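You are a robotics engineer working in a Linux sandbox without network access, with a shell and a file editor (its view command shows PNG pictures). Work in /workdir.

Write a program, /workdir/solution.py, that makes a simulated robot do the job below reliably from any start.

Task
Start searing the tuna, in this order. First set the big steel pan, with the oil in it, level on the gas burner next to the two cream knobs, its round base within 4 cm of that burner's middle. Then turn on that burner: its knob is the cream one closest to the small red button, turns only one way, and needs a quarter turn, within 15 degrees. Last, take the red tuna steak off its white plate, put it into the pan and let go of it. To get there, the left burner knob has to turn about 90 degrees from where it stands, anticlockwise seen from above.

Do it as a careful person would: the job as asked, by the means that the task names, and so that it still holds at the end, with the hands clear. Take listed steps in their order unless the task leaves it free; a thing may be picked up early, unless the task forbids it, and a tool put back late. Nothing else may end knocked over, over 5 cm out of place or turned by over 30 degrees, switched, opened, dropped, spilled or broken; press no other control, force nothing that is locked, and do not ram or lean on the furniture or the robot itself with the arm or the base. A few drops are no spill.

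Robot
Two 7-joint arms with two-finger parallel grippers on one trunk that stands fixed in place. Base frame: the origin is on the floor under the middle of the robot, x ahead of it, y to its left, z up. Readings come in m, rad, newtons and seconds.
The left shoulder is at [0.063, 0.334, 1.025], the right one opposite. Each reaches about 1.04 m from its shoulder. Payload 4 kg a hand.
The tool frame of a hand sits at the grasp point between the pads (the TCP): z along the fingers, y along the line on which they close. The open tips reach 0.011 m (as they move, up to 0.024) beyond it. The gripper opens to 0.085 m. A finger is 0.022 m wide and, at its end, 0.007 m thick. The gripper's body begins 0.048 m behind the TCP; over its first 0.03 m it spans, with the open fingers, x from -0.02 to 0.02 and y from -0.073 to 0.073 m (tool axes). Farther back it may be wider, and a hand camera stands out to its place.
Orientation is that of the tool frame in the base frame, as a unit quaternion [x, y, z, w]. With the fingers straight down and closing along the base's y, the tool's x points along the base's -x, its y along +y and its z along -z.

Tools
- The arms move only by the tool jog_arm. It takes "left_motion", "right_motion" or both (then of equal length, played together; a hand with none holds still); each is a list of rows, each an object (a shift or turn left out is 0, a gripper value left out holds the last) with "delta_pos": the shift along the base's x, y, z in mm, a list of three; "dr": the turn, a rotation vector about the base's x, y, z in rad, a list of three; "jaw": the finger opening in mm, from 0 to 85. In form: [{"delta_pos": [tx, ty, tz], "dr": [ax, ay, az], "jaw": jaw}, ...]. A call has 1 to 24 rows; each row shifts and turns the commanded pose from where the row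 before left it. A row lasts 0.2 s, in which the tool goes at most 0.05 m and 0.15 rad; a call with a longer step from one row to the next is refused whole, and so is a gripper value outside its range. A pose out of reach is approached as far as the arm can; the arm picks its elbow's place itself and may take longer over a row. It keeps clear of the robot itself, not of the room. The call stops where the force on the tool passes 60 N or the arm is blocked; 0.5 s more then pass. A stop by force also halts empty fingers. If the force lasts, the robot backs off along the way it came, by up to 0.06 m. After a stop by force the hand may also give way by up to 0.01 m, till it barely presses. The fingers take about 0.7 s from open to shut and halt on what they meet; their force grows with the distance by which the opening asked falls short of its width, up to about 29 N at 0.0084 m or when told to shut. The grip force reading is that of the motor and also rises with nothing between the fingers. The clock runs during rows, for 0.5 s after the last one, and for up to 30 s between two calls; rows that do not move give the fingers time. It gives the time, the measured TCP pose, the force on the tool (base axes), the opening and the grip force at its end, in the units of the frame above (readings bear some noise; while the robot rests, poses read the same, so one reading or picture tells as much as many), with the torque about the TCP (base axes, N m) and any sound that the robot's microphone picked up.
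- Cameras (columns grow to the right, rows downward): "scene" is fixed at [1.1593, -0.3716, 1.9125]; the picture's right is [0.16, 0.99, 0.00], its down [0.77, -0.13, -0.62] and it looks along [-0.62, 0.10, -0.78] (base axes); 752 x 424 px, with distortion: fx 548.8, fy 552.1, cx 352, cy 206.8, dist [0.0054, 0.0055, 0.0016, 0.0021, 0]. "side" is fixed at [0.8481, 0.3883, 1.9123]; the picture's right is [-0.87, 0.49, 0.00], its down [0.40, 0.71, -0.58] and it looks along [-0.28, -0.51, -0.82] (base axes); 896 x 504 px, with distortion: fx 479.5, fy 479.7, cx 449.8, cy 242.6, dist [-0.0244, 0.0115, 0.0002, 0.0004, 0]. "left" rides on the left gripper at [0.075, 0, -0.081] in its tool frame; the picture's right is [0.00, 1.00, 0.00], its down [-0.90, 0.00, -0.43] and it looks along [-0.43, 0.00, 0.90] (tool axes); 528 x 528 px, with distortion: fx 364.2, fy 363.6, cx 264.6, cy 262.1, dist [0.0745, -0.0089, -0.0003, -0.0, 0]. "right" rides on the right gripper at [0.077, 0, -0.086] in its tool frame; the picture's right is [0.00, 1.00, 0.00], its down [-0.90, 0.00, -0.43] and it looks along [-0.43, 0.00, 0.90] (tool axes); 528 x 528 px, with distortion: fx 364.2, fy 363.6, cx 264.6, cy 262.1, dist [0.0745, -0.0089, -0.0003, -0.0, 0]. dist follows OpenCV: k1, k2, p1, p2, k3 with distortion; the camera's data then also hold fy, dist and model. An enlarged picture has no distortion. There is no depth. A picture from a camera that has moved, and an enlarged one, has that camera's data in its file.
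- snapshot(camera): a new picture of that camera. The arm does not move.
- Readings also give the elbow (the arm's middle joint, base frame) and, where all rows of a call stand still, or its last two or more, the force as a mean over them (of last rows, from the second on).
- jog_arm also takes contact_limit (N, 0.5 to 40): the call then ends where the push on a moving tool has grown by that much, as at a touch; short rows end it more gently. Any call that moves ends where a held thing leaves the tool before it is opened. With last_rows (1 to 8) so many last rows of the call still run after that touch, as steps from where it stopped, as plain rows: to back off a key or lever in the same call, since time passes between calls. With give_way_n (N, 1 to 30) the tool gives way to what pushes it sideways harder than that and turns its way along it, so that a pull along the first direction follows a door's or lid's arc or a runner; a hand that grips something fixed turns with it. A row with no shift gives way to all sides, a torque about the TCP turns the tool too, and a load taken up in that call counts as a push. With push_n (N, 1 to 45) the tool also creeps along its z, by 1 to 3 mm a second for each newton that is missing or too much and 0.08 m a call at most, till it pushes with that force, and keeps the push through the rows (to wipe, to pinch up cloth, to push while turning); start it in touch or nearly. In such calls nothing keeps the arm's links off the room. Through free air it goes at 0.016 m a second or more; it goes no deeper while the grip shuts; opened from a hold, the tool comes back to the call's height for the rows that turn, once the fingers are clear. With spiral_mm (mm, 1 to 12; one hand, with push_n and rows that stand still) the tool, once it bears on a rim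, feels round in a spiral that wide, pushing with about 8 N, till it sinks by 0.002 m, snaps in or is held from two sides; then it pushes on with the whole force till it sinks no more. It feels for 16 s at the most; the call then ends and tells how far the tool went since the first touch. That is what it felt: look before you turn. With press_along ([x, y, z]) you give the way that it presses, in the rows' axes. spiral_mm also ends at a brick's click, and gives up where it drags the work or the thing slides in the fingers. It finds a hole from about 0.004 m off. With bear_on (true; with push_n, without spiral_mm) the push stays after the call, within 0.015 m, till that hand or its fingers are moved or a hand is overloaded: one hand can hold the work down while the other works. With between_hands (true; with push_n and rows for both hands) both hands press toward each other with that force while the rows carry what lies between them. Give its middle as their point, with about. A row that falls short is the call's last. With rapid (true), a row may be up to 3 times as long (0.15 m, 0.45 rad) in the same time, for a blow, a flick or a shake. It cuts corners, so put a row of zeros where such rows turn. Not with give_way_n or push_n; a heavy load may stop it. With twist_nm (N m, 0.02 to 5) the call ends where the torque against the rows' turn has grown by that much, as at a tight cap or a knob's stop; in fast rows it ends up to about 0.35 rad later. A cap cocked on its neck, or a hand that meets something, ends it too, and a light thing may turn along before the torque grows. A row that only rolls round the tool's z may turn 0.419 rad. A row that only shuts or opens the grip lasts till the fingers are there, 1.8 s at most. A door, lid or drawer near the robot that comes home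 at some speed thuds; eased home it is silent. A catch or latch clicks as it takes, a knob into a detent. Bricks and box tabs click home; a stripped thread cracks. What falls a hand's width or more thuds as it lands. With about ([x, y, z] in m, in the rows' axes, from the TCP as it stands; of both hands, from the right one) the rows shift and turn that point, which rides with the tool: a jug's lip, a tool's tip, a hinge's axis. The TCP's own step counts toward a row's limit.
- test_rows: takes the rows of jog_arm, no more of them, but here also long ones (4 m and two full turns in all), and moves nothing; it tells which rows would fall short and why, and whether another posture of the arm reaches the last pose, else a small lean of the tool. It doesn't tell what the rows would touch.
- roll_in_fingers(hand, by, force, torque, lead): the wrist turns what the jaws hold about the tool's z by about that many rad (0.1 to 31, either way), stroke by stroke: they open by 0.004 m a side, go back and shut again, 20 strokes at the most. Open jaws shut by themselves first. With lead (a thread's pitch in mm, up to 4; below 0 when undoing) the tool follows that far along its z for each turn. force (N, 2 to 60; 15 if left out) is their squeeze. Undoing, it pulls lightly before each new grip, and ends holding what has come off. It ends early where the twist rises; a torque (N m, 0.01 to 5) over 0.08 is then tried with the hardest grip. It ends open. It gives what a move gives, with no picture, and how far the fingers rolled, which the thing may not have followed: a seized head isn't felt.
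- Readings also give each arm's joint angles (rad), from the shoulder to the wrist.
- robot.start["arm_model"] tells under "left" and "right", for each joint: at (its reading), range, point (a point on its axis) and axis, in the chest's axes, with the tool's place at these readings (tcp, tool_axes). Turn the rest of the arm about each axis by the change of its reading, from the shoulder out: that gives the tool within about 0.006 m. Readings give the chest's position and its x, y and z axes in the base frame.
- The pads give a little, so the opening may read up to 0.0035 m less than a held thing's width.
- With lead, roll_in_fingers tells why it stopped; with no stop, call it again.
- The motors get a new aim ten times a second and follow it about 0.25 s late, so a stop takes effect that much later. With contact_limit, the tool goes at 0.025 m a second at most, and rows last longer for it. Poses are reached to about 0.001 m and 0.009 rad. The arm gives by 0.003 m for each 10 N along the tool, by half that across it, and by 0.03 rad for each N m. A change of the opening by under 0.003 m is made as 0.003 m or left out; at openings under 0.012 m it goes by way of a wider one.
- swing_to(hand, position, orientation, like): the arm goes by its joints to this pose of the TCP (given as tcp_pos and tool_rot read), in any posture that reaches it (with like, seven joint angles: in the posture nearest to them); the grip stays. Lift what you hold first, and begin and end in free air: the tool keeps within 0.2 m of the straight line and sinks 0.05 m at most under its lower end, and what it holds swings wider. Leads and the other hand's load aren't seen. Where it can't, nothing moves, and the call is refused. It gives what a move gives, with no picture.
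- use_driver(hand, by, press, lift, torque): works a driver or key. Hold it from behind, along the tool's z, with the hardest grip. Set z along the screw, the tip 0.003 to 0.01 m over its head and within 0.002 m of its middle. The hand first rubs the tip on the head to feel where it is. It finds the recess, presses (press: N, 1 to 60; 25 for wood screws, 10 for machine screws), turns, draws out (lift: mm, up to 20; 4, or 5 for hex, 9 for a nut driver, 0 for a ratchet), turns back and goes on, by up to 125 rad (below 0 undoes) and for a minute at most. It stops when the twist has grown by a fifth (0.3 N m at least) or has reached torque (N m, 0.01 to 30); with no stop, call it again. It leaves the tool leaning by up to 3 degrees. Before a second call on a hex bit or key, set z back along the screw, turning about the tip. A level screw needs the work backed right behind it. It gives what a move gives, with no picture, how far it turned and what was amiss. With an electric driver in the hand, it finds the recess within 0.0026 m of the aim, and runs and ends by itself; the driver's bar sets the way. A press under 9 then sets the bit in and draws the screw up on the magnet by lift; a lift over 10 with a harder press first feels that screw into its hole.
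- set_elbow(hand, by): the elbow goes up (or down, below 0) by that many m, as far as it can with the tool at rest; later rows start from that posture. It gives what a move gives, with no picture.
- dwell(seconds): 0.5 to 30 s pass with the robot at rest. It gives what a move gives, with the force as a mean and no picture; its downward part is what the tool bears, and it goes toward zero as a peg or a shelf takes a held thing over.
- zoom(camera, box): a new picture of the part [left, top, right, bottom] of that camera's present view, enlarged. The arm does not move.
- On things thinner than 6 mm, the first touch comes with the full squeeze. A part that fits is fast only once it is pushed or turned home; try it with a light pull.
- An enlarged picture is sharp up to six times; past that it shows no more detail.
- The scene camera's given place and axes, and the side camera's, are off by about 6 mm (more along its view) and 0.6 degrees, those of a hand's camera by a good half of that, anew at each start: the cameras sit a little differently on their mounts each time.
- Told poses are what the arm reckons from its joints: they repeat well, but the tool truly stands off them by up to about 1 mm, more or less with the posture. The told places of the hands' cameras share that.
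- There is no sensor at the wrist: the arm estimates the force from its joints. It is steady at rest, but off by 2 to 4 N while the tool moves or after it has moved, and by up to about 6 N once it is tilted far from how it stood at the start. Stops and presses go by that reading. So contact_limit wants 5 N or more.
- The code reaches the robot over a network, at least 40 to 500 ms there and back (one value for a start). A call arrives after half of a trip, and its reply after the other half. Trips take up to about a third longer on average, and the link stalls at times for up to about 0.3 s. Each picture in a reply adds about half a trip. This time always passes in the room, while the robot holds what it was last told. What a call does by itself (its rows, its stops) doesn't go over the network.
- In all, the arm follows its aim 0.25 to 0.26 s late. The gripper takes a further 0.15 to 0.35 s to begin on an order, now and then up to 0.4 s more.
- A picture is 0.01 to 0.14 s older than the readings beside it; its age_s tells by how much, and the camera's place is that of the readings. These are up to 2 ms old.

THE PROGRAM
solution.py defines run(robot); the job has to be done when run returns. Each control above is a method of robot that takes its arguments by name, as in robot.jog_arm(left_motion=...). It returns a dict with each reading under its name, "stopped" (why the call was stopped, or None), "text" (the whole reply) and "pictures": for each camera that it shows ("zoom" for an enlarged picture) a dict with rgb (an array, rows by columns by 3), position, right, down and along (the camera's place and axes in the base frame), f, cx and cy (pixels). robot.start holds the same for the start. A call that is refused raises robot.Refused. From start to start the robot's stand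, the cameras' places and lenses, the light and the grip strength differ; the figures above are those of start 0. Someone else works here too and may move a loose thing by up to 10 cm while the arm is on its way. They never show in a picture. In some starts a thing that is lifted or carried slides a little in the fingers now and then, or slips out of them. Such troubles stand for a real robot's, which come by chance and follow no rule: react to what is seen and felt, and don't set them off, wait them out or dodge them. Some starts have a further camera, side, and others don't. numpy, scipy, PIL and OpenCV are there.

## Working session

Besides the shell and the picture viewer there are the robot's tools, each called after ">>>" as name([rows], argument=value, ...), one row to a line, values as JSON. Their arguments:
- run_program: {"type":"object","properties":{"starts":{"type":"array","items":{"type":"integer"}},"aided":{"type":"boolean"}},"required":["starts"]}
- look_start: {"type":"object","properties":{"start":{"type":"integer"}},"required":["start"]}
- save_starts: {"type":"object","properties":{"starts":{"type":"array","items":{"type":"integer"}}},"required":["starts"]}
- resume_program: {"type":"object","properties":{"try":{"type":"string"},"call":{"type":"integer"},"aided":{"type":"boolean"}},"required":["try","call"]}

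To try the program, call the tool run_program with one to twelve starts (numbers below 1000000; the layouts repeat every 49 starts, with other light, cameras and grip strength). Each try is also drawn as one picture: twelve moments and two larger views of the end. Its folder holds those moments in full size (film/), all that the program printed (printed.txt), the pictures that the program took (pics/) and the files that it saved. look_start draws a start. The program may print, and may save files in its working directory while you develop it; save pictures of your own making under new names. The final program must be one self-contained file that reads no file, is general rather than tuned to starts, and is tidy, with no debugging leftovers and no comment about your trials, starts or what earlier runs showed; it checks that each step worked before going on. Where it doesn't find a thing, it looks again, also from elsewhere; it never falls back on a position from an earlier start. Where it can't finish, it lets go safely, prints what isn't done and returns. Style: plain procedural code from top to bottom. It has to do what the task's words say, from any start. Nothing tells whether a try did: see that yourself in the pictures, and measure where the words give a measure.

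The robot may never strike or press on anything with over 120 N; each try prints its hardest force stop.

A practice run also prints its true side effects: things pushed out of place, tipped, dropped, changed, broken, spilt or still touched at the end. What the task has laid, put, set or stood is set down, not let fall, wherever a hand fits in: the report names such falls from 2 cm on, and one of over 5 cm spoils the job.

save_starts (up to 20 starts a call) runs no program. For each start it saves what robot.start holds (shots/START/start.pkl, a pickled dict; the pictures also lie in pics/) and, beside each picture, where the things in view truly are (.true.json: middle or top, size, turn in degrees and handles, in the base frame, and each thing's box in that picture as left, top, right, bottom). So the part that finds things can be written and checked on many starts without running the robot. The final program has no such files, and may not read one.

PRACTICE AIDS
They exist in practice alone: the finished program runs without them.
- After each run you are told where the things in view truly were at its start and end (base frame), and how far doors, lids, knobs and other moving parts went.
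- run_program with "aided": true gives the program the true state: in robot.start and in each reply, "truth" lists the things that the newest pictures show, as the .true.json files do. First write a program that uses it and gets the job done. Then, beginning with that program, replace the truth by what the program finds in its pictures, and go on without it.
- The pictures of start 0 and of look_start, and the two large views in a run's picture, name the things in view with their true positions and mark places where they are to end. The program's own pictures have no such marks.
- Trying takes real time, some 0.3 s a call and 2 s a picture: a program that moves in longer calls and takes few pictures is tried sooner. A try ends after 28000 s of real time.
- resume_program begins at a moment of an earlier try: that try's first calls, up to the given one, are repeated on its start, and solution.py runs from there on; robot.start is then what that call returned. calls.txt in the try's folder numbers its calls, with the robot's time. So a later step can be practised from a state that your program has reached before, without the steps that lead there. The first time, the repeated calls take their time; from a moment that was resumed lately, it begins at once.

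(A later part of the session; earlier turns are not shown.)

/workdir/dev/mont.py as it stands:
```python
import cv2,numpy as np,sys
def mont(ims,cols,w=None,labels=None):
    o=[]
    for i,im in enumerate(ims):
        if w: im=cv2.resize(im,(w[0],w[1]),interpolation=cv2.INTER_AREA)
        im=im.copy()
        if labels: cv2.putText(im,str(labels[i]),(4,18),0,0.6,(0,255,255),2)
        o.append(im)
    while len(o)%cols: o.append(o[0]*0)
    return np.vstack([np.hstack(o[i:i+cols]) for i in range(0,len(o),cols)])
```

```bash
cd /workdir; cat > dev/common.py <<'E'
import json,glob,pickle,os
import numpy as np,cv2
from mont import mont
def starts(): return sorted(int(x) for x in os.listdir('/workdir/shots'))
def truth(i):
    T={}
    for f in glob.glob(f'/workdir/shots/{i}/pics/*.true.json'):
        for t in json.load(open(f))['things']:
            T[t['name']+('T' if 'top' in t else '')]=t
    return T
def start(i): return pickle.load(open(f'/workdir/shots/{i}/start.pkl','rb'))
E
cd dev; python3 -c "
from common import *
for i in starts():
    T=truth(i);s=start(i)
    g=lambda n,k:T.get(n,{}).get(k)
    B=np.array(g('left burnerT','top'))
    print(i,'B',B,'pan',np.round(g('saute panT','top')-B,3),g('saute pan','yaw'),'T',np.round(g('tuna steak','centre')-B,3),s['left_tcp_pos'],s['right_tcp_pos'],s['pictures']['left']['rgb'].shape[:2],s['pictures']['left']['f'],s['pictures']['scene']['position'].round(2),s['pictures']['scene']['f'],set(p['model'] for p in s['pictures'].values()))
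r=range(0,8)
cv2.imwrite('../out/h.png',mont([cv2.imread(f'../shots/{i}/pics/000_{c}.png') for i in r for c in ('right','left')],4,(480,480),[i for i in r for c in (0,1)]))
"
```

```text
0 B [ 0.543 -0.137  0.932] pan [-0.008 -0.258  0.003] -142.0 T [ 0.028  0.422 -0.004] [0.3628, 0.0975, 1.245] [0.3339, -0.1731, 1.245] (528, 528) 364.2 [ 1.16 -0.37  1.91] 548.8 {'radial'}
1 B [ 0.443 -0.037  0.932] pan [-0.008 -0.258  0.003] -142.0 T [ 0.028  0.422 -0.004] [0.3547, 0.125, 1.2444] [0.3367, -0.1685, 1.2443] (528, 528) 364.2 [ 1.12 -0.64  1.66] 483.3 {'radial'}
2 B [ 0.443 -0.087  0.932] pan [-0.008 -0.258  0.003] -142.0 T [ 0.028  0.422 -0.004] [0.3457, 0.1485, 1.2448] [0.3433, -0.1541, 1.2449] (528, 528) 364.2 [ 0.97 -0.37  1.98] 505.2 {'radial'}
3 B [ 0.543 -0.087  0.932] pan [-0.008 -0.258  0.003] -142.0 T [ 0.028  0.422 -0.004] [0.3608, 0.1048, 1.2447] [0.3419, -0.1574, 1.2447] (528, 528) 364.2 [ 1.25 -0.35  1.8 ] 563.8 {'radial'}
4 B [ 0.493 -0.037  0.932] pan [-0.008 -0.258  0.003] -142.0 T [ 0.028  0.422 -0.004] [0.3359, 0.1705, 1.2444] [0.3458, -0.1479, 1.2449] (528, 528) 364.2 [1.51 0.24 1.93] 590.6 {'radial'}
5 B [ 0.493 -0.087  0.932] pan [-0.008 -0.258  0.003] -142.0 T [ 0.028  0.422 -0.004] [0.3575, 0.1176, 1.2446] [0.3208, -0.1964, 1.2449] (528, 528) 364.2 [ 1.01 -0.09  2.  ] 590.6 {'radial'}
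6 B [ 0.543 -0.137  0.932] pan [-0.008 -0.258  0.003] -142.0 T [ 0.028  0.422 -0.004] [0.367, 0.0817, 1.2449] [0.308, -0.2163, 1.2451] (528, 528) 364.2 [1.25 0.16 1.71] 524.2 {'radial'}
7 B [ 0.443 -0.037  0.932] pan [-0.008 -0.258  0.003] -142.0 T [ 0.028  0.422 -0.004] [0.3297, 0.1808, 1.2446] [0.3528, -0.1302, 1.2449] (528, 528) 364.2 [ 1.   -0.63  1.81] 413.0 {'radial'}
8 B [ 0.443 -0.087  0.932] pan [-0.008 -0.258  0.003] -142.0 T [ 0.028  0.422 -0.004] [0.3604, 0.1069, 1.2447] [0.344, -0.1527, 1.245] (528, 528) 364.2 [ 1.2  -0.35  1.74] 586.1 {'radial'}
9 B [ 0.543 -0.087  0.932] pan [-0.008 -0.258  0.003] -142.0 T [ 0.028  0.422 -0.004] [0.3573, 0.1178, 1.2448] [0.3268, -0.1865, 1.245] (528, 528) 364.2 [ 1.22 -0.38  1.83] 539.2 {'radial'}
10 B [ 0.493 -0.037  0.932] pan [-0.008 -0.258  0.003] -142.0 T [ 0.028  0.422 -0.004] [0.332, 0.1775, 1.2451] [0.3621, -0.1001, 1.2451] (528, 528) 364.2 [1.06 0.22 1.9 ] 483.5 {'radial'}
11 B [ 0.493 -0.087  0.932] pan [-0.008 -0.258  0.003] -142.0 T [ 0.028  0.422 -0.004] [0.3653, 0.09, 1.2444] [0.3359, -0.1712, 1.2452] (528, 528) 364.2 [1.21 0.08 1.77] 565.3 {'radial'}
12 B [ 0.543 -0.137  0.932] pan [-0.008 -0.258  0.003] -142.0 T [ 0.028  0.422 -0.004] [0.3605, 0.1066, 1.2455] [0.3142, -0.2075, 1.2453] (528, 528) 364.2 [1.3  0.02 1.71] 573.2 {'radial'}
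13 B [ 0.443 -0.037  0.932] pan [-0.008 -0.258  0.003] -142.0 T [ 0.028  0.422 -0.004] [0.3388, 0.1637, 1.2449] [0.3548, -0.1255, 1.2448] (528, 528) 364.2 [1.26 0.01 1.66] 556.8 {'radial'}
14 B [ 0.443 -0.087  0.932] pan [-0.008 -0.258  0.003] -142.0 T [ 0.028  0.422 -0.004] [0.3542, 0.1264, 1.2451] [0.3336, -0.173, 1.2448] (528, 528) 364.2 [1.18 0.05 1.76] 579.5 {'radial'}
15 B [ 0.543 -0.087  0.932] pan [-0.008 -0.258  0.003] -142.0 T [ 0.028  0.422 -0.004] [0.3599, 0.1073, 1.2449] [0.3277, -0.1843, 1.245] (528, 528) 364.2 [1.16 0.06 1.9 ] 542.9 {'radial'}
16 B [ 0.493 -0.037  0.932] pan [-0.008 -0.258  0.003] -142.0 T [ 0.028  0.422 -0.004] [0.3502, 0.1371, 1.245] [0.3609, -0.1044, 1.2446] (528, 528) 364.2 [1.18 0.25 1.75] 515.1 {'radial'}
17 B [ 0.493 -0.087  0.932] pan [-0.008 -0.258  0.003] -142.0 T [ 0.028  0.422 -0.004] [0.3632, 0.0974, 1.2447] [0.3475, -0.1447, 1.2449] (528, 528) 364.2 [1.11 0.36 1.71] 461.5 {'radial'}
18 B [ 0.543 -0.137  0.932] pan [-0.008 -0.258  0.003] -142.0 T [ 0.028  0.422 -0.004] [0.3691, 0.0742, 1.2443] [0.3029, -0.2234, 1.2449] (528, 528) 364.2 [ 1.3  -0.03  1.74] 571.9 {'radial'}
19 B [ 0.443 -0.037  0.932] pan [-0.008 -0.258  0.003] -142.0 T [ 0.028  0.422 -0.004] [0.3322, 0.1764, 1.2447] [0.3494, -0.1402, 1.2444] (528, 528) 364.2 [ 1.26 -0.14  1.68] 562.8 {'radial'}
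20 B [ 0.443 -0.087  0.932] pan [-0.008 -0.258  0.003] -142.0 T [ 0.028  0.422 -0.004] [0.3635, 0.0965, 1.2445] [0.3189, -0.1994, 1.2448] (528, 528) 364.2 [0.96 0.07 1.97] 513.1 {'radial'}
21 B [ 0.543 -0.087  0.932] pan [-0.008 -0.258  0.003] -142.0 T [ 0.028  0.422 -0.004] [0.3651, 0.0923, 1.2446] [0.3427, -0.1549, 1.2449] (528, 528) 364.2 [1.1  0.25 1.86] 460.3 {'radial'}
22 B [ 0.493 -0.037  0.932] pan [-0.008 -0.258  0.003] -142.0 T [ 0.028  0.422 -0.004] [0.3538, 0.1281, 1.2448] [0.3409, -0.159, 1.2443] (528, 528) 364.2 [0.7  0.57 1.88] 394.0 {'radial'}
23 B [ 0.493 -0.087  0.932] pan [-0.008 -0.258  0.003] -142.0 T [ 0.028  0.422 -0.004] [0.3544, 0.1263, 1.2672] [0.3502, -0.1369, 1.2449] (528, 528) 364.2 [0.92 0.33 1.92] 421.0 {'radial'}
24 B [ 0.543 -0.137  0.932] pan [-0.008 -0.258  0.003] -142.0 T [ 0.028  0.422 -0.004] [0.3682, 0.0768, 1.245] [0.3014, -0.2254, 1.2448] (528, 528) 364.2 [0.94 0.24 1.96] 430.7 {'radial'}
25 B [ 0.443 -0.037  0.932] pan [-0.008 -0.258  0.003] -142.0 T [ 0.028  0.422 -0.004] [0.3537, 0.1282, 1.2448] [0.348, -0.1441, 1.244] (528, 528) 364.2 [1.29 0.13 2.16] 590.6 {'radial'}
26 B [ 0.443 -0.087  0.932] pan [-0.008 -0.258  0.003] -142.0 T [ 0.028  0.422 -0.004] [0.3563, 0.1205, 1.2448] [0.3335, -0.1735, 1.245] (528, 528) 364.2 [1.18 0.06 2.26] 590.6 {'radial'}
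27 B [ 0.543 -0.087  0.932] pan [-0.008 -0.258  0.003] -142.0 T [ 0.028  0.422 -0.004] [0.3513, 0.1351, 1.245] [0.3431, -0.1542, 1.2446] (528, 528) 364.2 [1.31 0.17 1.65] 556.4 {'radial'}
28 B [ 0.493 -0.037  0.932] pan [-0.008 -0.258  0.003] -142.0 T [ 0.028  0.422 -0.004] [0.3354, 0.1682, 1.2445] [0.3507, -0.1363, 1.2443] (528, 528) 364.2 [0.96 0.21 1.98] 454.1 {'radial'}
29 B [ 0.493 -0.087  0.932] pan [-0.008 -0.258  0.003] -142.0 T [ 0.028  0.422 -0.004] [0.3463, 0.1463, 1.2448] [0.3391, -0.1629, 1.2448] (528, 528) 364.2 [1.26 0.09 1.69] 574.0 {'radial'}
30 B [ 0.443 -0.087  0.932] pan [-0.008 -0.258  0.003] -142.0 T [ 0.028  0.422 -0.004] [0.3656, 0.0882, 1.245] [0.3295, -0.1817, 1.2449] (528, 528) 364.2 [ 1.14 -0.34  1.83] 561.3 {'radial'}
31 B [ 0.543 -0.087  0.932] pan [-0.008 -0.258  0.003] -142.0 T [ 0.028  0.422 -0.004] [0.3434, 0.1541, 1.2448] [0.3404, -0.1601, 1.2701] (528, 528) 364.2 [ 0.59 -0.97  1.83] 398.3 {'radial'}
32 B [ 0.493 -0.037  0.932] pan [-0.008 -0.258  0.003] -142.0 T [ 0.028  0.422 -0.004] [0.341, 0.1585, 1.2446] [0.3628, -0.1006, 1.2445] (528, 528) 364.2 [1.24 0.63 1.99] 590.6 {'radial'}
33 B [ 0.493 -0.087  0.932] pan [-0.008 -0.258  0.003] -142.0 T [ 0.028  0.422 -0.004] [0.3536, 0.1306, 1.2449] [0.3372, -0.1672, 1.2447] (528, 528) 364.2 [ 1.54 -0.41  1.93] 590.6 {'radial'}
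34 B [ 0.443 -0.087  0.932] pan [-0.008 -0.258  0.003] -142.0 T [ 0.028  0.422 -0.004] [0.3564, 0.1203, 1.2455] [0.3161, -0.2051, 1.2448] (528, 528) 364.2 [ 0.72 -0.73  1.97] 364.2 {'radial'}
35 B [ 0.543 -0.087  0.932] pan [-0.008 -0.258  0.003] -142.0 T [ 0.028  0.422 -0.004] [0.3512, 0.1352, 1.2448] [0.3206, -0.1972, 1.2451] (528, 528) 364.2 [ 1.2  -0.01  1.87] 589.3 {'radial'}
36 B [ 0.493 -0.037  0.932] pan [-0.008 -0.258  0.003] -142.0 T [ 0.028  0.422 -0.004] [0.3358, 0.1688, 1.2445] [0.3501, -0.1384, 1.2449] (528, 528) 364.2 [0.72 0.44 1.98] 408.5 {'radial'}
37 B [ 0.493 -0.087  0.932] pan [-0.008 -0.258  0.003] -142.0 T [ 0.028  0.422 -0.004] [0.3556, 0.124, 1.2448] [0.3328, -0.1743, 1.2449] (528, 528) 364.2 [ 1.07 -0.68  1.79] 436.0 {'radial'}
38 B [ 0.443 -0.087  0.932] pan [-0.008 -0.258  0.003] -142.0 T [ 0.028  0.422 -0.004] [0.3658, 0.0881, 1.2448] [0.3242, -0.1909, 1.2449] (528, 528) 364.2 [0.95 0.28 1.89] 472.2 {'radial'}
39 B [ 0.543 -0.087  0.932] pan [-0.008 -0.258  0.003] -142.0 T [ 0.028  0.422 -0.004] [0.3589, 0.1094, 1.2443] [0.3496, -0.1392, 1.2734] (528, 528) 364.2 [ 1.12 -0.85  2.18] 540.8 {'radial'}
40 B [ 0.493 -0.037  0.932] pan [-0.008 -0.258  0.003] -142.0 T [ 0.028  0.422 -0.004] [0.348, 0.1445, 1.2445] [0.3513, -0.136, 1.2686] (528, 528) 364.2 [ 1.14 -0.37  1.86] 517.0 {'radial'}
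41 B [ 0.493 -0.087  0.932] pan [-0.008 -0.258  0.003] -142.0 T [ 0.028  0.422 -0.004] [0.3459, 0.1492, 1.2447] [0.3413, -0.1581, 1.2445] (528, 528) 364.2 [1.01 0.23 1.91] 453.3 {'radial'}
42 B [ 0.543 -0.087  0.932] pan [-0.008 -0.258  0.003] -142.0 T [ 0.028  0.422 -0.004] [0.363, 0.0963, 1.2444] [0.3471, -0.1443, 1.2447] (528, 528) 364.2 [ 0.81 -1.02  1.67] 417.1 {'radial'}
43 B [ 0.493 -0.037  0.932] pan [-0.008 -0.258  0.003] -142.0 T [ 0.028  0.422 -0.004] [0.3562, 0.1233, 1.2444] [0.3397, -0.1618, 1.2448] (528, 528) 364.2 [ 1.12 -0.06  1.92] 590.6 {'radial'}
44 B [ 0.493 -0.087  0.932] pan [-0.008 -0.258  0.003] -142.0 T [ 0.028  0.422 -0.004] [0.354, 0.1264, 1.2445] [0.3517, -0.1359, 1.2445] (528, 528) 364.2 [ 1.19 -0.64  1.67] 489.9 {'radial'}
45 B [ 0.493 -0.087  0.932] pan [-0.008 -0.258  0.003] -142.0 T [ 0.028  0.422 -0.004] [0.3531, 0.1312, 1.2453] [0.3331, -0.1745, 1.2452] (528, 528) 364.2 [ 1.21 -0.32  1.8 ] 578.0 {'radial'}
46 B [ 0.493 -0.087  0.932] pan [-0.008 -0.258  0.003] -142.0 T [ 0.028  0.422 -0.004] [0.3627, 0.1012, 1.2441] [0.3331, -0.1745, 1.2448] (528, 528) 364.2 [ 1.25 -0.15  1.77] 571.2 {'radial'}
47 B [ 0.493 -0.087  0.932] pan [-0.008 -0.258  0.003] -142.0 T [ 0.028  0.422 -0.004] [0.3423, 0.1556, 1.2448] [0.3468, -0.1463, 1.2445] (528, 528) 364.2 [ 0.65 -0.76  1.99] 371.1 {'radial'}
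48 B [ 0.493 -0.087  0.932] pan [-0.008 -0.258  0.003] -142.0 T [ 0.028  0.422 -0.004] [0.3501, 0.1384, 1.2447] [0.328, -0.1847, 1.2738] (528, 528) 364.2 [0.94 0.27 1.93] 434.5 {'radial'}
49 B [ 0.543 -0.137  0.932] pan [-0.008 -0.258  0.003] -142.0 T [ 0.028  0.422 -0.004] [0.3572, 0.1179, 1.2449] [0.3212, -0.195, 1.2447] (528, 528) 364.2 [ 1.33 -0.04  1.69] 561.8 {'radial'}
50 B [ 0.443 -0.037  0.932] pan [-0.008 -0.258  0.003] -142.0 T [ 0.028  0.422 -0.004] [0.3272, 0.1856, 1.2446] [0.343, -0.1543, 1.2448] (528, 528) 364.2 [ 0.79 -0.75  1.87] 380.4 {'radial'}
51 B [ 0.443 -0.087  0.932] pan [-0.008 -0.258  0.003] -142.0 T [ 0.028  0.422 -0.004] [0.3513, 0.1348, 1.2449] [0.3412, -0.1587, 1.2664] (528, 528) 364.2 [1.03 0.11 1.9 ] 513.4 {'radial'}
999 B [ 0.443 -0.037  0.932] pan [-0.008 -0.258  0.003] -142.0 T [ 0.028  0.422 -0.004] [0.3507, 0.1363, 1.2448] [0.3582, -0.1155, 1.2445] (528, 528) 364.2 [0.91 0.11 2.01] 498.8 {'radial'}
1000 B [ 0.443 -0.087  0.932] pan [-0.008 -0.258  0.003] -142.0 T [ 0.028  0.422 -0.004] [0.3542, 0.1248, 1.2446] [0.3291, -0.1805, 1.2447] (528, 528) 364.2 [ 1.36 -0.48  2.07] 590.6 {'radial'}
2001 B [ 0.493 -0.087  0.932] pan [-0.008 -0.258  0.003] -142.0 T [ 0.028  0.422 -0.004] [0.3585, 0.1131, 1.2439] [0.351, -0.1358, 1.2445] (528, 528) 364.2 [ 0.8  -0.72  1.96] 385.9 {'radial'}
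30002 B [ 0.443 -0.087  0.932] pan [-0.008 -0.258  0.003] -142.0 T [ 0.028  0.422 -0.004] [0.353, 0.1295, 1.2449] [0.3282, -0.1837, 1.2456] (528, 528) 364.2 [1.21 0.12 1.68] 567.7 {'radial'}
55555 B [ 0.443 -0.087  0.932] pan [-0.008 -0.258  0.003] -142.0 T [ 0.028  0.422 -0.004] [0.3551, 0.1264, 1.2456] [0.348, -0.1432, 1.2448] (528, 528) 364.2 [ 0.7  -0.77  1.95] 365.4 {'radial'}
123456 B [ 0.443 -0.037  0.932] pan [-0.008 -0.258  0.003] -142.0 T [ 0.028  0.422 -0.004] [0.3279, 0.1845, 1.2447] [0.3385, -0.1641, 1.2448] (528, 528) 364.2 [ 1.21 -0.24  1.75] 590.6 {'radial'}
400003 B [ 0.493 -0.037  0.932] pan [-0.008 -0.258  0.003] -142.0 T [ 0.028  0.422 -0.004] [0.3256, 0.1891, 1.2449] [0.3455, -0.1495, 1.2448] (528, 528) 364.2 [1.21 0.18 1.75] 541.6 {'radial'}
777777 B [ 0.543 -0.137  0.932] pan [-0.008 -0.258  0.003] -142.0 T [ 0.028  0.422 -0.004] [0.3698, 0.0683, 1.2446] [0.333, -0.1749, 1.2448] (528, 528) 364.2 [ 1.02 -0.48  2.  ] 459.2 {'radial'}
```

View /workdir/out/h.png

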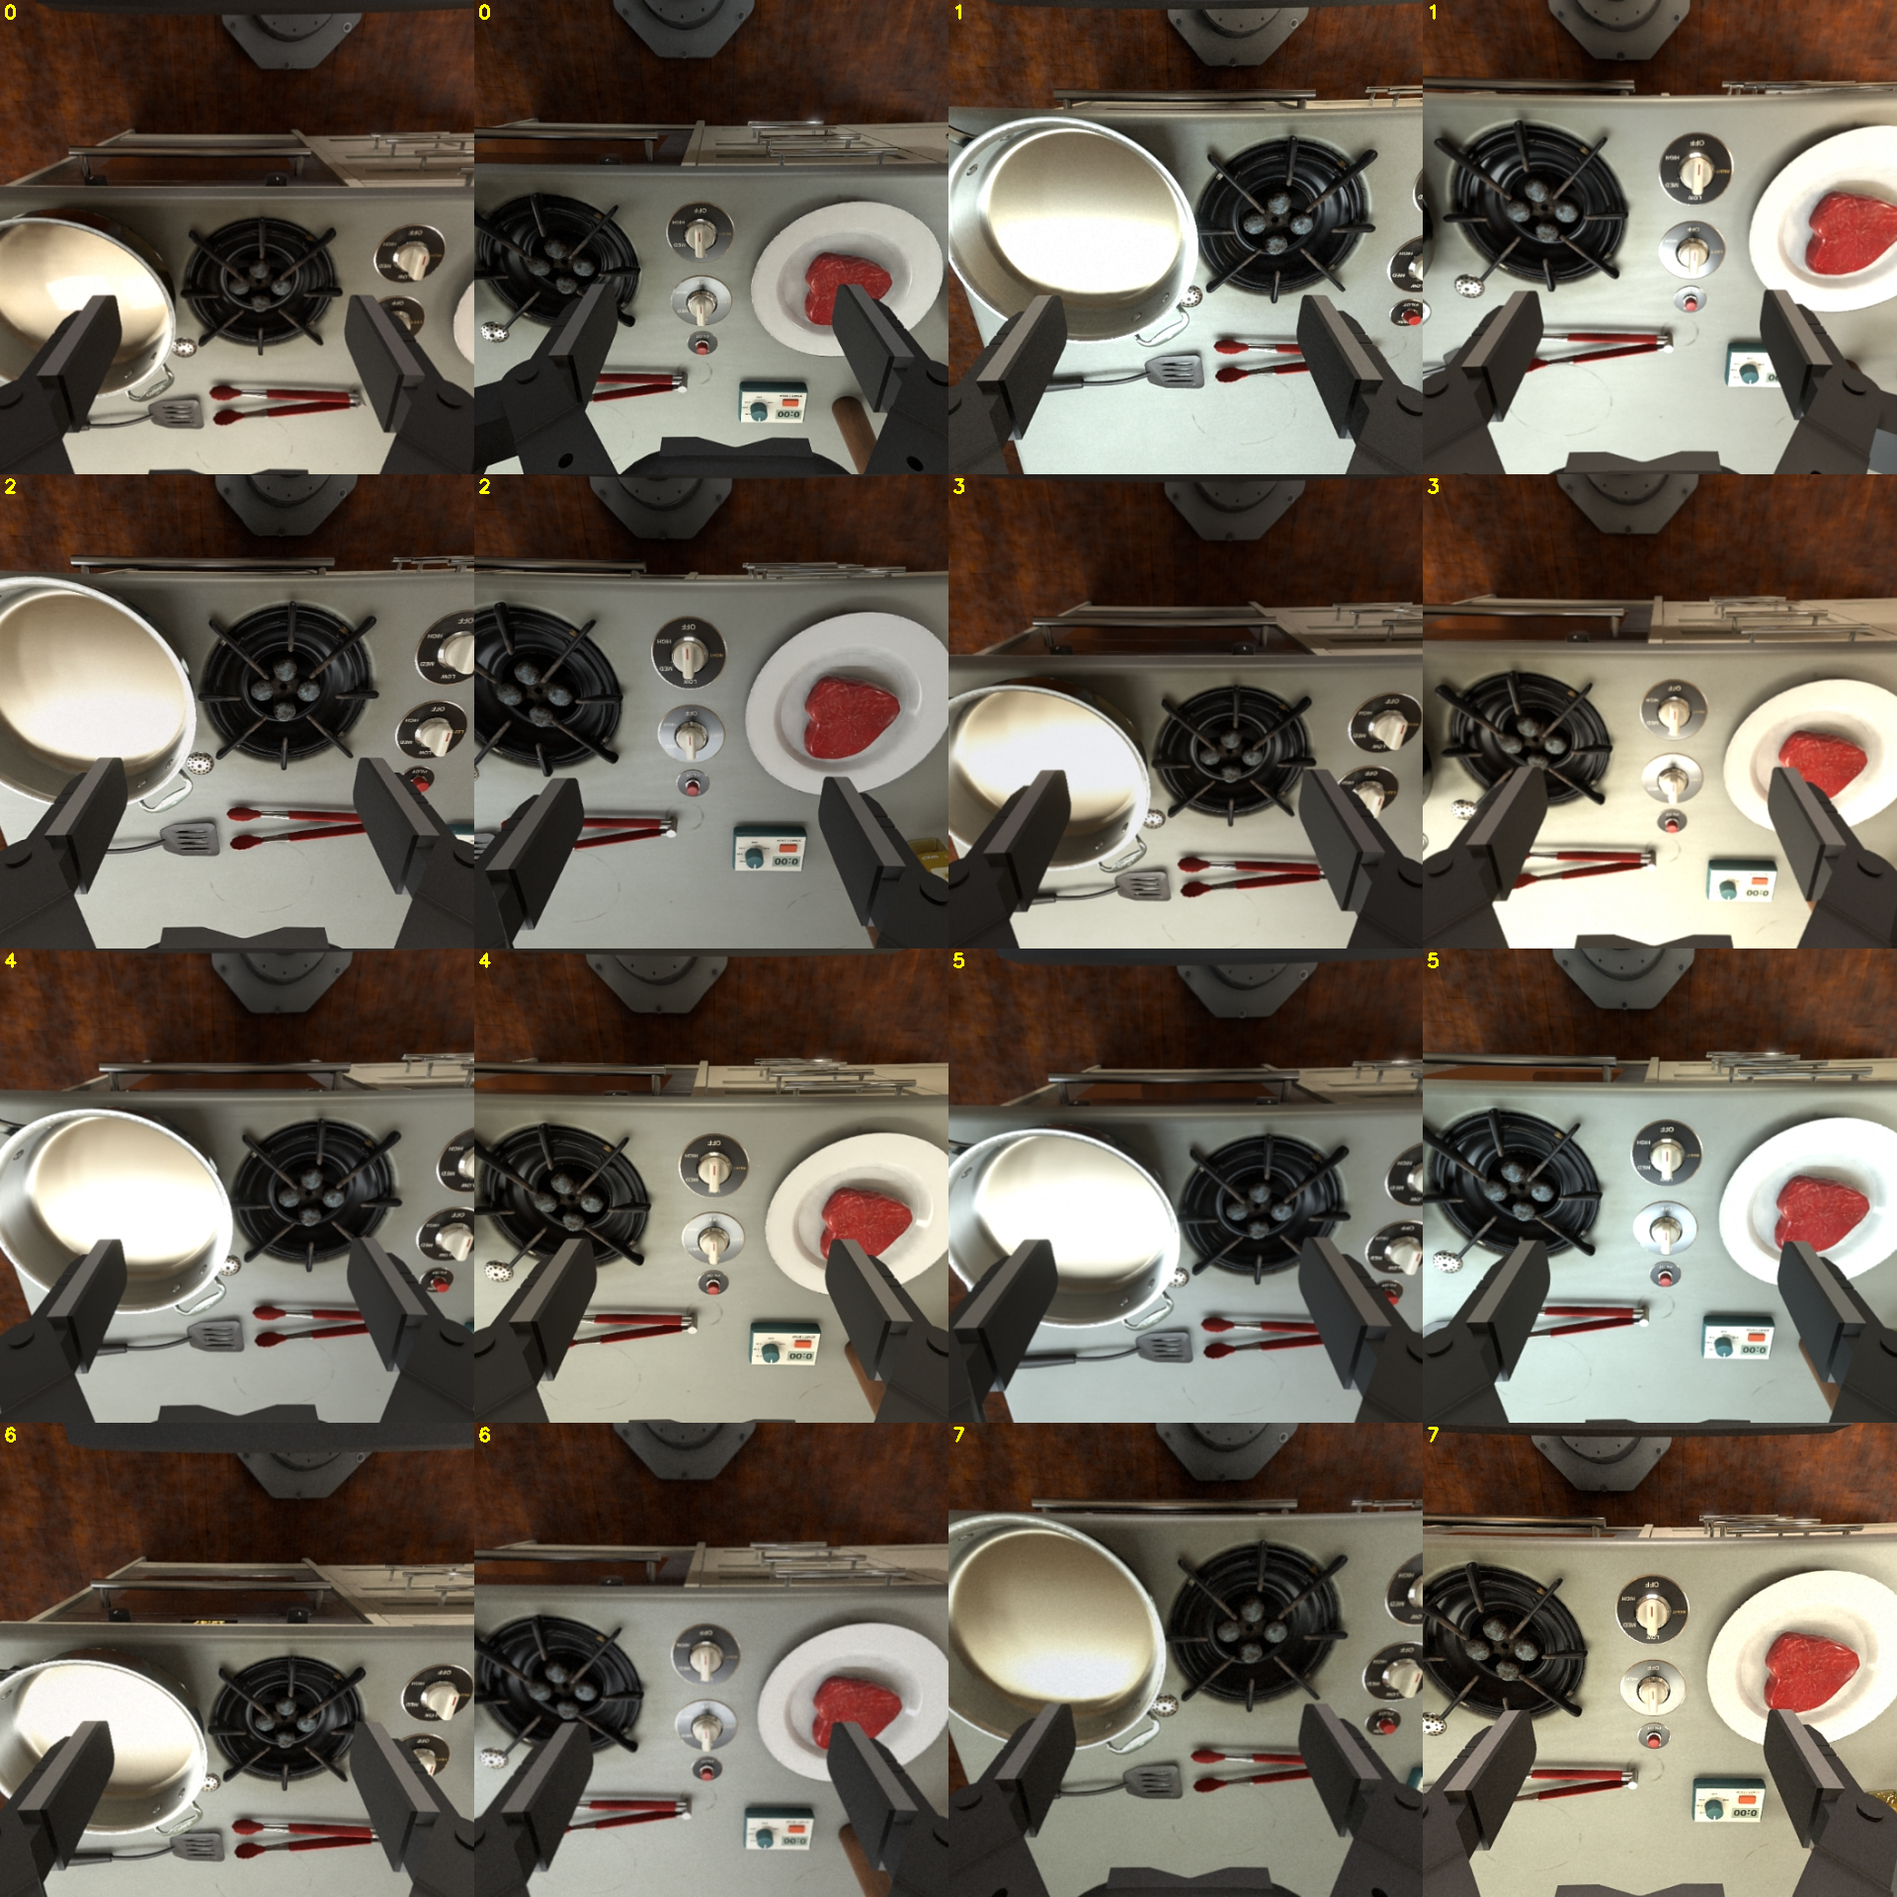

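```bash
cd /workdir; cat > dev/base.py <<'E'
import pickle
import numpy as np, cv2
from scipy.spatial.transform import Rotation as Rot

S = {}
def note(r):
    S['r'] = r
    if 'truth' in r and r['truth']:
        tr = r['truth']
        tr = tr['things'] if isinstance(tr, dict) else tr
        for t in tr:
            S.setdefault('T', {})[t['name'] + ('T' if 'top' in t else '')] = t
    return r
def pos(h): return np.array(S['r'][h + '_tcp_pos'], float)
def rot(h): return Rot.from_quat(S['r'][h + '_tool_rot'])
def down(yaw=0.0, pitch=0.0, roll=0.0):
    return Rot.from_euler('z', yaw) * Rot.from_quat([0, 1, 0, 0]) * Rot.from_euler('y', pitch) * Rot.from_euler('x', roll)
def show(tag):
    r = S['r']
    print(tag, 't', r['t'], 'stopped', r['stopped'])
    for h in ('left', 'right'):
        print('   ', h, r[h + '_tcp_pos'], r[h + '_tool_rot'], 'F', r[h + '_contact_force'], 'M', r[h + '_moment'], 'w', r[h + '_gripper_width'], r[h + '_grasp_force'], 'q', r[h+'_joint angles'])
def move(robot, goals, step=0.04, turn=0.13, jaw=None, **kw):
    n = 1
    D = {}
    for h, (p, R) in goals.items():
        d = np.zeros(3) if p is None else np.array(p, float) - pos(h)
        w = np.zeros(3) if R is None else (R * rot(h).inv()).as_rotvec()
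        D[h] = d, w
        n = max(n, int(np.ceil(np.linalg.norm(d) / step)), int(np.ceil(np.linalg.norm(w) / turn)))
    left = n
    while left:
        k = min(left, 24)
        a = {}
        for h, (d, w) in D.items():
            row = {'delta_pos': (d / n * 1000).tolist(), 'dr': (w / n).tolist()}
            if jaw is not None and h in jaw: row['jaw'] = float(jaw[h])
            a[h + '_motion'] = [dict(row) for _ in range(k)]
        r = note(robot.jog_arm(**a, **kw))
        left -= k
        if r['stopped']:
            print('STOP', r['stopped'])
            break
    return r
def grip(robot, jaws, wait=1):
    return note(robot.jog_arm(**{h + '_motion': [{'jaw': float(j)}] + [{}] * wait for h, j in jaws.items()}))
PICS = {}
def snap(robot, cam, name=None):
    r = note(robot.snapshot(camera=cam))
    p = r['pictures'][cam]
    if name:
        PICS[name] = dict(p, T=dict(S.get('T', {})), read={k: v for k, v in r.items() if k != 'pictures'})
        pickle.dump(PICS[name], open(name + '.pkl', 'wb'))
    return p
def project(c, P):
    P = np.asarray(P, float) - c['position']
    x = P @ c['right'] / (P @ c['along']); y = P @ c['down'] / (P @ c['along'])
    k1, k2, p1, p2, k3 = c.get('dist', np.zeros(5))
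    r2 = x * x + y * y
    g = 1 + r2 * (k1 + r2 * (k2 + r2 * k3))
    return np.stack([c['f'] * (x * g + 2 * p1 * x * y + p2 * (r2 + 2 * x * x)) + c['cx'], c.get('fy', c['f']) * (y * g + p1 * (r2 + 2 * y * y) + 2 * p2 * x * y) + c['cy']], -1)
def zoom(robot, cam, pic, P, half, name):
    u, v = project(pic, P)
    H, W = pic['rgb'].shape[:2]
    s = half * pic['f'] / np.linalg.norm(np.array(P) - pic['position'])
    box = [int(max(0, u - s)), int(max(0, v - s)), int(min(W, u + s)), int(min(H, v + s))]
    r = robot.zoom(camera=cam, box=box)
    p = r['pictures']['zoom']
    pickle.dump(dict(p, T=dict(S.get('T', {}))), open(name + '.pkl', 'wb'))
    return p
E
cat > dev/e1.py <<'E'
def run(robot):
    note(robot.start)
    print(robot.start.keys())
    T = S['T']
    pan = np.array(T['saute panT']['top']); K = np.array(T['left burner knob']['centre']); U = np.array(T['tuna steak']['centre'])
    P = robot.start['pictures']
    for cam in ('scene', 'side'):
        zoom(robot, cam, P[cam], pan + [-.07, -.05, .05], .28, 'zpan_' + cam)
        zoom(robot, cam, P[cam], K, .07, 'zknob_' + cam)
        zoom(robot, cam, P[cam], U, .14, 'ztuna_' + cam)
    r = move(robot, {'left': (K + [-.03, 0, .12], down()), 'right': (pan + [-.12, -.05, .33], down())})
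    print(r['text'], r.keys(), r['pictures'].keys())
    show('a')
    snap(robot, 'left', 'knob1'); snap(robot, 'right', 'pan1')
    print(S['r']['text'], S['r'].keys())
    move(robot, {'left': (K + [0, .08, .10], down(0, 0, 0.7)), 'right': (pan + [-.05, 0, .30], down(0, 0.4))})
    show('b')
    snap(robot, 'left', 'knob2'); snap(robot, 'right', 'pan2')
    move(robot, {'left': (U + [.03, 0, .13], down(0, 0.44)), 'right': (pan + [-.17, -.15, .24], down(0, 0.44))})
    show('c')
    snap(robot, 'left', 'tuna1'); snap(robot, 'right', 'pan3')
    move(robot, {'left': (U + [-.12, 0, .07], down(0, -0.3)), 'right': (pan + [.08, .08, .20], down(0, 0))})
    show('d')
    snap(robot, 'left', 'tuna2'); snap(robot, 'right', 'pan4')
E
cat dev/base.py dev/e1.py > solution.py
```

```text
(no output)
```

>>> run_program(starts=[0], aided=true)

```text
start 0: the program crashed; ended at 9 s after 9 calls; force stops 0; side effects: none; picture: runs/004_start0/film.png
truly, at the start (base frame, m): saute pan middle [0.457, -0.456, 0.993], turned -142.0 degrees; left burner top [0.543, -0.137, 0.932], turned -90.0 degrees; left burner knob middle [0.605, 0.075, 0.926], turned to 0.0 degrees (shut 0.0, open 180.0); tuna steak middle [0.571, 0.285, 0.928]; saute pan top [0.535, -0.395, 0.935], turned -90.0 degrees; right burner knob middle [0.485, 0.075, 0.926], turned to 0.0 degrees (shut 0.0, open 180.0); burner grate middle [0.543, -0.137, 0.92], turned -89.0 degrees; drip bowl middle [0.543, -0.137, 0.893], turned -90.0 degrees; peppered tuna plate middle [0.565, 0.285, 0.922], turned -70.0 degrees
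truly, at the end (base frame, m): saute pan middle [0.457, -0.456, 0.993], turned -142.0 degrees; left burner top [0.543, -0.137, 0.932], turned -90.0 degrees; left burner knob middle [0.605, 0.075, 0.926], turned to 0.0 degrees (shut 0.0, open 180.0); tuna steak middle [0.571, 0.285, 0.928]; saute pan top [0.535, -0.395, 0.935], turned -90.0 degrees; right burner knob middle [0.485, 0.075, 0.926], turned to 0.0 degrees (shut 0.0, open 180.0); pilot igniter button middle [0.692, 0.075, 0.923], slid to -0.0 (shut 0.0, open 0.005); peppered tuna plate middle [0.565, 0.285, 0.922], turned -70.0 degrees; burner grate middle [0.543, -0.137, 0.92], turned -89.0 degrees; drip bowl middle [0.543, -0.137, 0.893], turned -90.0 degrees; timer dial middle [0.82, 0.174, 0.941], turned to 0.0 degrees (shut 0.0, open 240.0); tongs middle [0.79, -0.085, 0.925], turned -86.0 degrees; timer start button middle [0.804, 0.229, 0.934], slid to -0.0 (shut 0.0, open 0.002); kitchen timer middle [0.82, 0.2, 0.921], turned -90.0 degrees; burner grate middle [0.543, -0.421, 0.92], turned -90.0 degrees; pepper mill middle [0.84, 0.34, 1.0], turned -90.0 degrees
truly, parts that move: left burner knob turns from 0 (shut) to 180 (open) degrees: 0 at the start, 0 to 0 on the way, 0 at the end; right burner knob turns from 0 (shut) to 180 (open) degrees: 0 at the start, 0 to 0 on the way, 0 at the end; pilot igniter button slides from 0 (shut) to 5 (open) mm: -0 at the start, -0 to -0 on the way, -0 at the end; timer dial turns from 0 (shut) to 240 (open) degrees: 0 at the start, 0 to 0 on the way, 0 at the end; timer start button slides from 0 (shut) to 2 (open) mm: -0 at the start, -0 to -0 on the way, -0 at the end; top island drawer slides from 0 (shut) to 475 (open) mm: 0 at the start, 0 to 0 on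 the way, 0 at the end
t: [0.003, 1.0, 0.0, 0.013]
right_contact_force: [0.2, -0.1, 0.2]
right_moment: [0.12, -0.05, -0.13]
right_gripper_width: 0.0851
right_grasp_force: 0.0
right_joint angles: [-1.019, 0.372, -1.323, 0.932, 0.417, 2.049, 3.06]
right_elbow: [0.1279, -0.4607, 1.419]
right hand out of reach, approached as far as the arm can: row 8 (row 8: joint 6, 7 at its end (1 is at the shoulder); short by 0.012 m and 0.035 rad)
left joints allow a turn about the tool's z of: [0.524, -6.283]
right joints allow a turn about the tool's z of: [6.283, 0.0]
chest position: [-0.0, -0.0001, 1.0248]
chest axes: [[1.0, 0.0, 0.0], [0.0, 1.0, 0.0], [0.0, 0.0, 1.0]] dict_keys(['stopped', 'text', 't', 'left_tcp_pos', 'left_tool_rot', 'left_contact_force', 'left_moment', 'left_gripper_width', 'left_grasp_force', 'left_joint angles', 'left_elbow', 'right_tcp_pos', 'right_tool_rot', 'right_contact_force', 'right_moment', 'right_gripper_width', 'right_grasp_force', 'right_joint angles', 'right_elbow', 'right hand out of reach, approached as far as the arm can', "left joints allow a turn about the tool's z of", "right joints allow a turn about the tool's z of", 'chest position', 'chest axes', 'truth', 'pictures']) dict_keys([])
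a t 7.8 stopped None
    left [0.575, 0.0755, 1.046] [-0.001, 1.0, -0.001, -0.001] F [0.6, 1.8, -0.6] M [-0.19, 0.12, -0.01] w 0.0851 0.1 q [0.463, 0.667, 0.017, 0.904, -0.014, 1.571, 2.691]
    right [0.4092, -0.4337, 1.2636] [0.003, 1.0, 0.0, 0.013] F [0.2, -0.1, 0.2] M [0.12, -0.05, -0.13] w 0.0851 0.0 q [-1.019, 0.372, -1.323, 0.932, 0.417, 2.049, 3.06]
taken dict_keys(['stopped', 'text', 'taken', 'truth', 'pictures'])
Traceback (most recent call last):
  File "solution.py", line 86, in run
    move(robot, {'left': (K + [0, .08, .10], down(0, 0, 0.7)), 'right': (pan + [-.05, 0, .30], down(0, 0.4))})
    ~~~~^^^^^^^^^^^^^^^^^^^^^^^^^^^^^^^^^^^^^^^^^^^^^^^^^^^^^^^^^^^^^^^^^^^^^^^^^^^^^^^^^^^^^^^^^^^^^^^^^^^^^^
  File "solution.py", line 27, in move
    d = np.zeros(3) if p is None else np.array(p, float) - pos(h)
                                                           ~~~^^^
  File "solution.py", line 14, in pos
    def pos(h): return np.array(S['r'][h + '_tcp_pos'], float)
                                ~~~~~~^^^^^^^^^^^^^^^^
KeyError: 'left_tcp_pos'
```

```bash
cd /workdir; sed -i "s/^    S\['r'\] = r$/    if 'left_tcp_pos' in r: S['r'] = r/; s/read={k: v for k, v in r.items()/read={k: v for k, v in S['r'].items()/" dev/base.py
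sed -i "/print(r\['text'\]/d; /print(S\['r'\]\['text'\]/d; /robot.start.keys/d" dev/e1.py
sed -i "s/down(0, 0.4)/down(-0.5, 0.4)/; s/\[-.17, -.15, .24\], down(0, 0.44)/[-.17, -.15, .24], down(-0.9, 0.44)/; s/\[-.12, -.05, .33\], down()/[-.12, -.05, .31], down(-0.4)/" dev/e1.py
cat dev/base.py dev/e1.py > solution.py; ls runs/004_start0 runs/004_start0/*/; cat runs/004_start0/calls.txt
```

```text
runs/004_start0:
calls.txt
film
film.png
knob1.pkl
pan1.pkl
pics
printed.txt
solution.py
zknob_scene.pkl
zknob_side.pkl
zpan_scene.pkl
zpan_side.pkl
ztuna_scene.pkl
ztuna_side.pkl

runs/004_start0/film/:
00_0s.png
01_0s.png
02_0s.png
03_8s.png
04_8s.png
05_8s.png
06_8s.png
07_8s.png
08_8s.png
09_9s.png
10_9s.png
11_9s.png

runs/004_start0/pics/:
000_left.json
000_left.png
000_right.json
000_right.png
000_scene.json
000_scene.png
000_side.json
000_side.png
001_zoom.json
001_zoom.png
002_zoom.json
002_zoom.png
003_zoom.json
003_zoom.png
004_zoom.json
004_zoom.png
005_zoom.json
005_zoom.png
006_zoom.json
006_zoom.png
009_left.json
009_left.png
010_right.json
010_right.png
1 0.2 s zoom
2 0.5 s zoom
3 0.8 s zoom
4 1.1 s zoom
5 1.5 s zoom
6 1.8 s zoom
7 7.8 s jog_arm
8 8.0 s snapshot
9 8.4 s snapshot
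```

>>> run_program(starts=[0], aided=true)

```text
start 0: the program ran to its end; ended at 14 s after 18 calls; force stops 0; side effects: none; picture: runs/005_start0/film.png
truly, at the start (base frame, m): saute pan middle [0.457, -0.456, 0.993], turned -142.0 degrees; left burner top [0.543, -0.137, 0.932], turned -90.0 degrees; left burner knob middle [0.605, 0.075, 0.926], turned to 0.0 degrees (shut 0.0, open 180.0); tuna steak middle [0.571, 0.285, 0.928]; saute pan top [0.535, -0.395, 0.935], turned -90.0 degrees; right burner knob middle [0.485, 0.075, 0.926], turned to 0.0 degrees (shut 0.0, open 180.0); burner grate middle [0.543, -0.137, 0.92], turned -89.0 degrees; drip bowl middle [0.543, -0.137, 0.893], turned -90.0 degrees; peppered tuna plate middle [0.565, 0.285, 0.922], turned -70.0 degrees
truly, at the end (base frame, m): saute pan middle [0.457, -0.456, 0.993], turned -142.0 degrees; left burner top [0.543, -0.137, 0.932], turned -90.0 degrees; left burner knob middle [0.605, 0.075, 0.926], turned to 0.0 degrees (shut 0.0, open 180.0); tuna steak middle [0.571, 0.285, 0.928]; saute pan top [0.535, -0.395, 0.935], turned -90.0 degrees; peppered tuna plate middle [0.565, 0.285, 0.922], turned -70.0 degrees; right burner knob middle [0.485, 0.075, 0.926], turned to 0.0 degrees (shut 0.0, open 180.0); burner grate middle [0.543, -0.421, 0.92], turned -90.0 degrees; drip bowl middle [0.543, -0.421, 0.893], turned -90.0 degrees; burner grate middle [0.543, -0.137, 0.92], turned -89.0 degrees; top island drawer middle [0.64, 0.287, 0.775], slid to 0.0 (shut 0.0, open 0.475); drip bowl middle [0.543, -0.137, 0.893], turned -90.0 degrees; turner middle [0.83, -0.4, 0.92], turned 96.0 degrees; serving plate middle [0.56, 0.585, 0.922], turned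 -90.0 degrees; pilot igniter button middle [0.692, 0.075, 0.923], slid to -0.0 (shut 0.0, open 0.005); timer start button middle [0.804, 0.229, 0.934], slid to -0.0 (shut 0.0, open 0.002)
truly, parts that move: left burner knob turns from 0 (shut) to 180 (open) degrees: 0 at the start, 0 to 0 on the way, 0 at the end; right burner knob turns from 0 (shut) to 180 (open) degrees: 0 at the start, 0 to 0 on the way, 0 at the end; pilot igniter button slides from 0 (shut) to 5 (open) mm: -0 at the start, -0 to -0 on the way, -0 at the end; timer dial turns from 0 (shut) to 240 (open) degrees: 0 at the start, 0 to 0 on the way, 0 at the end; timer start button slides from 0 (shut) to 2 (open) mm: -0 at the start, -0 to -0 on the way, -0 at the end; top island drawer slides from 0 (shut) to 475 (open) mm: 0 at the start, 0 to 0 on the way, 0 at the end
a t 5.2 stopped None
    left [0.574, 0.0757, 1.0472] [-0.001, 1.0, -0.001, -0.001] F [-0.8, 1.4, -2.5] M [-0.29, 0.02, -0.03] w 0.0851 0.1 q [0.459, 0.663, 0.005, 0.906, -0.007, 1.571, 2.686]
    right [0.4145, -0.4455, 1.2451] [0.198, 0.98, 0.001, 0.001] F [-0.5, 0.1, 0.6] M [0.04, -0.28, -0.15] w 0.0851 0.0 q [-0.318, 0.192, 0.003, 0.997, -0.002, 1.95, 3.065]
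b t 7.7 stopped None
    left [0.5857, 0.1009, 1.0386] [0.0, 0.993, -0.114, -0.002] F [1.2, 0.5, 1.0] M [-0.04, 0.18, 0.02] w 0.0851 0.0 q [0.271, 0.6, -0.042, 1.073, -0.199, 1.405, 2.864]
    right [0.4291, -0.4346, 1.2418] [0.209, 0.977, 0.01, -0.039] F [-0.7, -0.2, 0.1] M [0.12, -0.2, -0.11] w 0.0851 0.1 q [-0.326, 0.286, -0.059, 0.888, 0.002, 2.047, 2.988]
c t 9.2 stopped None
    left [0.5877, 0.1383, 1.0432] [0.0, 0.994, -0.097, -0.041] F [1.1, -0.6, -0.7] M [0.11, 0.22, 0.03] w 0.0851 0.0 q [0.216, 0.651, -0.033, 0.963, -0.188, 1.562, 2.904]
    right [0.4193, -0.4492, 1.2318] [0.239, 0.969, 0.021, -0.058] F [0.1, -1.0, 0.4] M [0.26, -0.2, -0.17] w 0.0851 0.1 q [-0.466, 0.302, -0.199, 0.911, 0.023, 2.051, 2.939]
d t 12.8 stopped None
    left [0.4519, 0.286, 0.9967] [-0.001, 0.989, 0.003, 0.147] F [0.7, 0.9, 0.6] M [-0.19, 0.25, -0.28] w 0.0851 0.1 q [0.161, 0.07, 0.014, 2.004, 0.068, 0.777, 2.951]
    right [0.6156, -0.3146, 1.1346] [0.001, 1.0, 0.0, 0.002] F [0.6, 0.3, 0.0] M [0.07, -0.13, 0.04] w 0.0851 0.0 q [-0.08, 0.66, -0.316, 0.658, 0.199, 1.84, 3.023]
```

```bash
cd /workdir/dev; python3 -c "
from common import *
d='../runs/005_start0/'
n=['zpan_scene','zpan_side','zknob_scene','zknob_side','ztuna_scene','ztuna_side']
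ims=[pickle.load(open(d+k+'.pkl','rb'))['rgb'][...,::-1] for k in n]
print([i.shape for i in ims]); p=pickle.load(open(d+n[0]+'.pkl','rb'));print({k:v for k,v in p.items() if k not in('rgb','T')})
cv2.imwrite('../out/a.png',mont(ims,3,(640,640),n))
n=['knob1','knob2','tuna2','pan1','pan3','pan4']
ims=[pickle.load(open(d+k+'.pkl','rb'))['rgb'][...,::-1] for k in n]
cv2.imwrite('../out/b.png',mont(ims,3,None,n))
"
```

```text
[(421, 752, 3), (506, 896, 3), (421, 752, 3), (506, 896, 3), (421, 752, 3), (506, 896, 3)]
{'position': array([ 1.1593, -0.3716,  1.9125]), 'right': array([0.1624, 0.9867, 0.    ]), 'down': array([ 0.7704, -0.1268, -0.6248]), 'along': array([-0.6165,  0.1015, -0.7808]), 'f': 876.1, 'cx': 519.2, 'cy': 169.8, 'age_s': 0.04}
```

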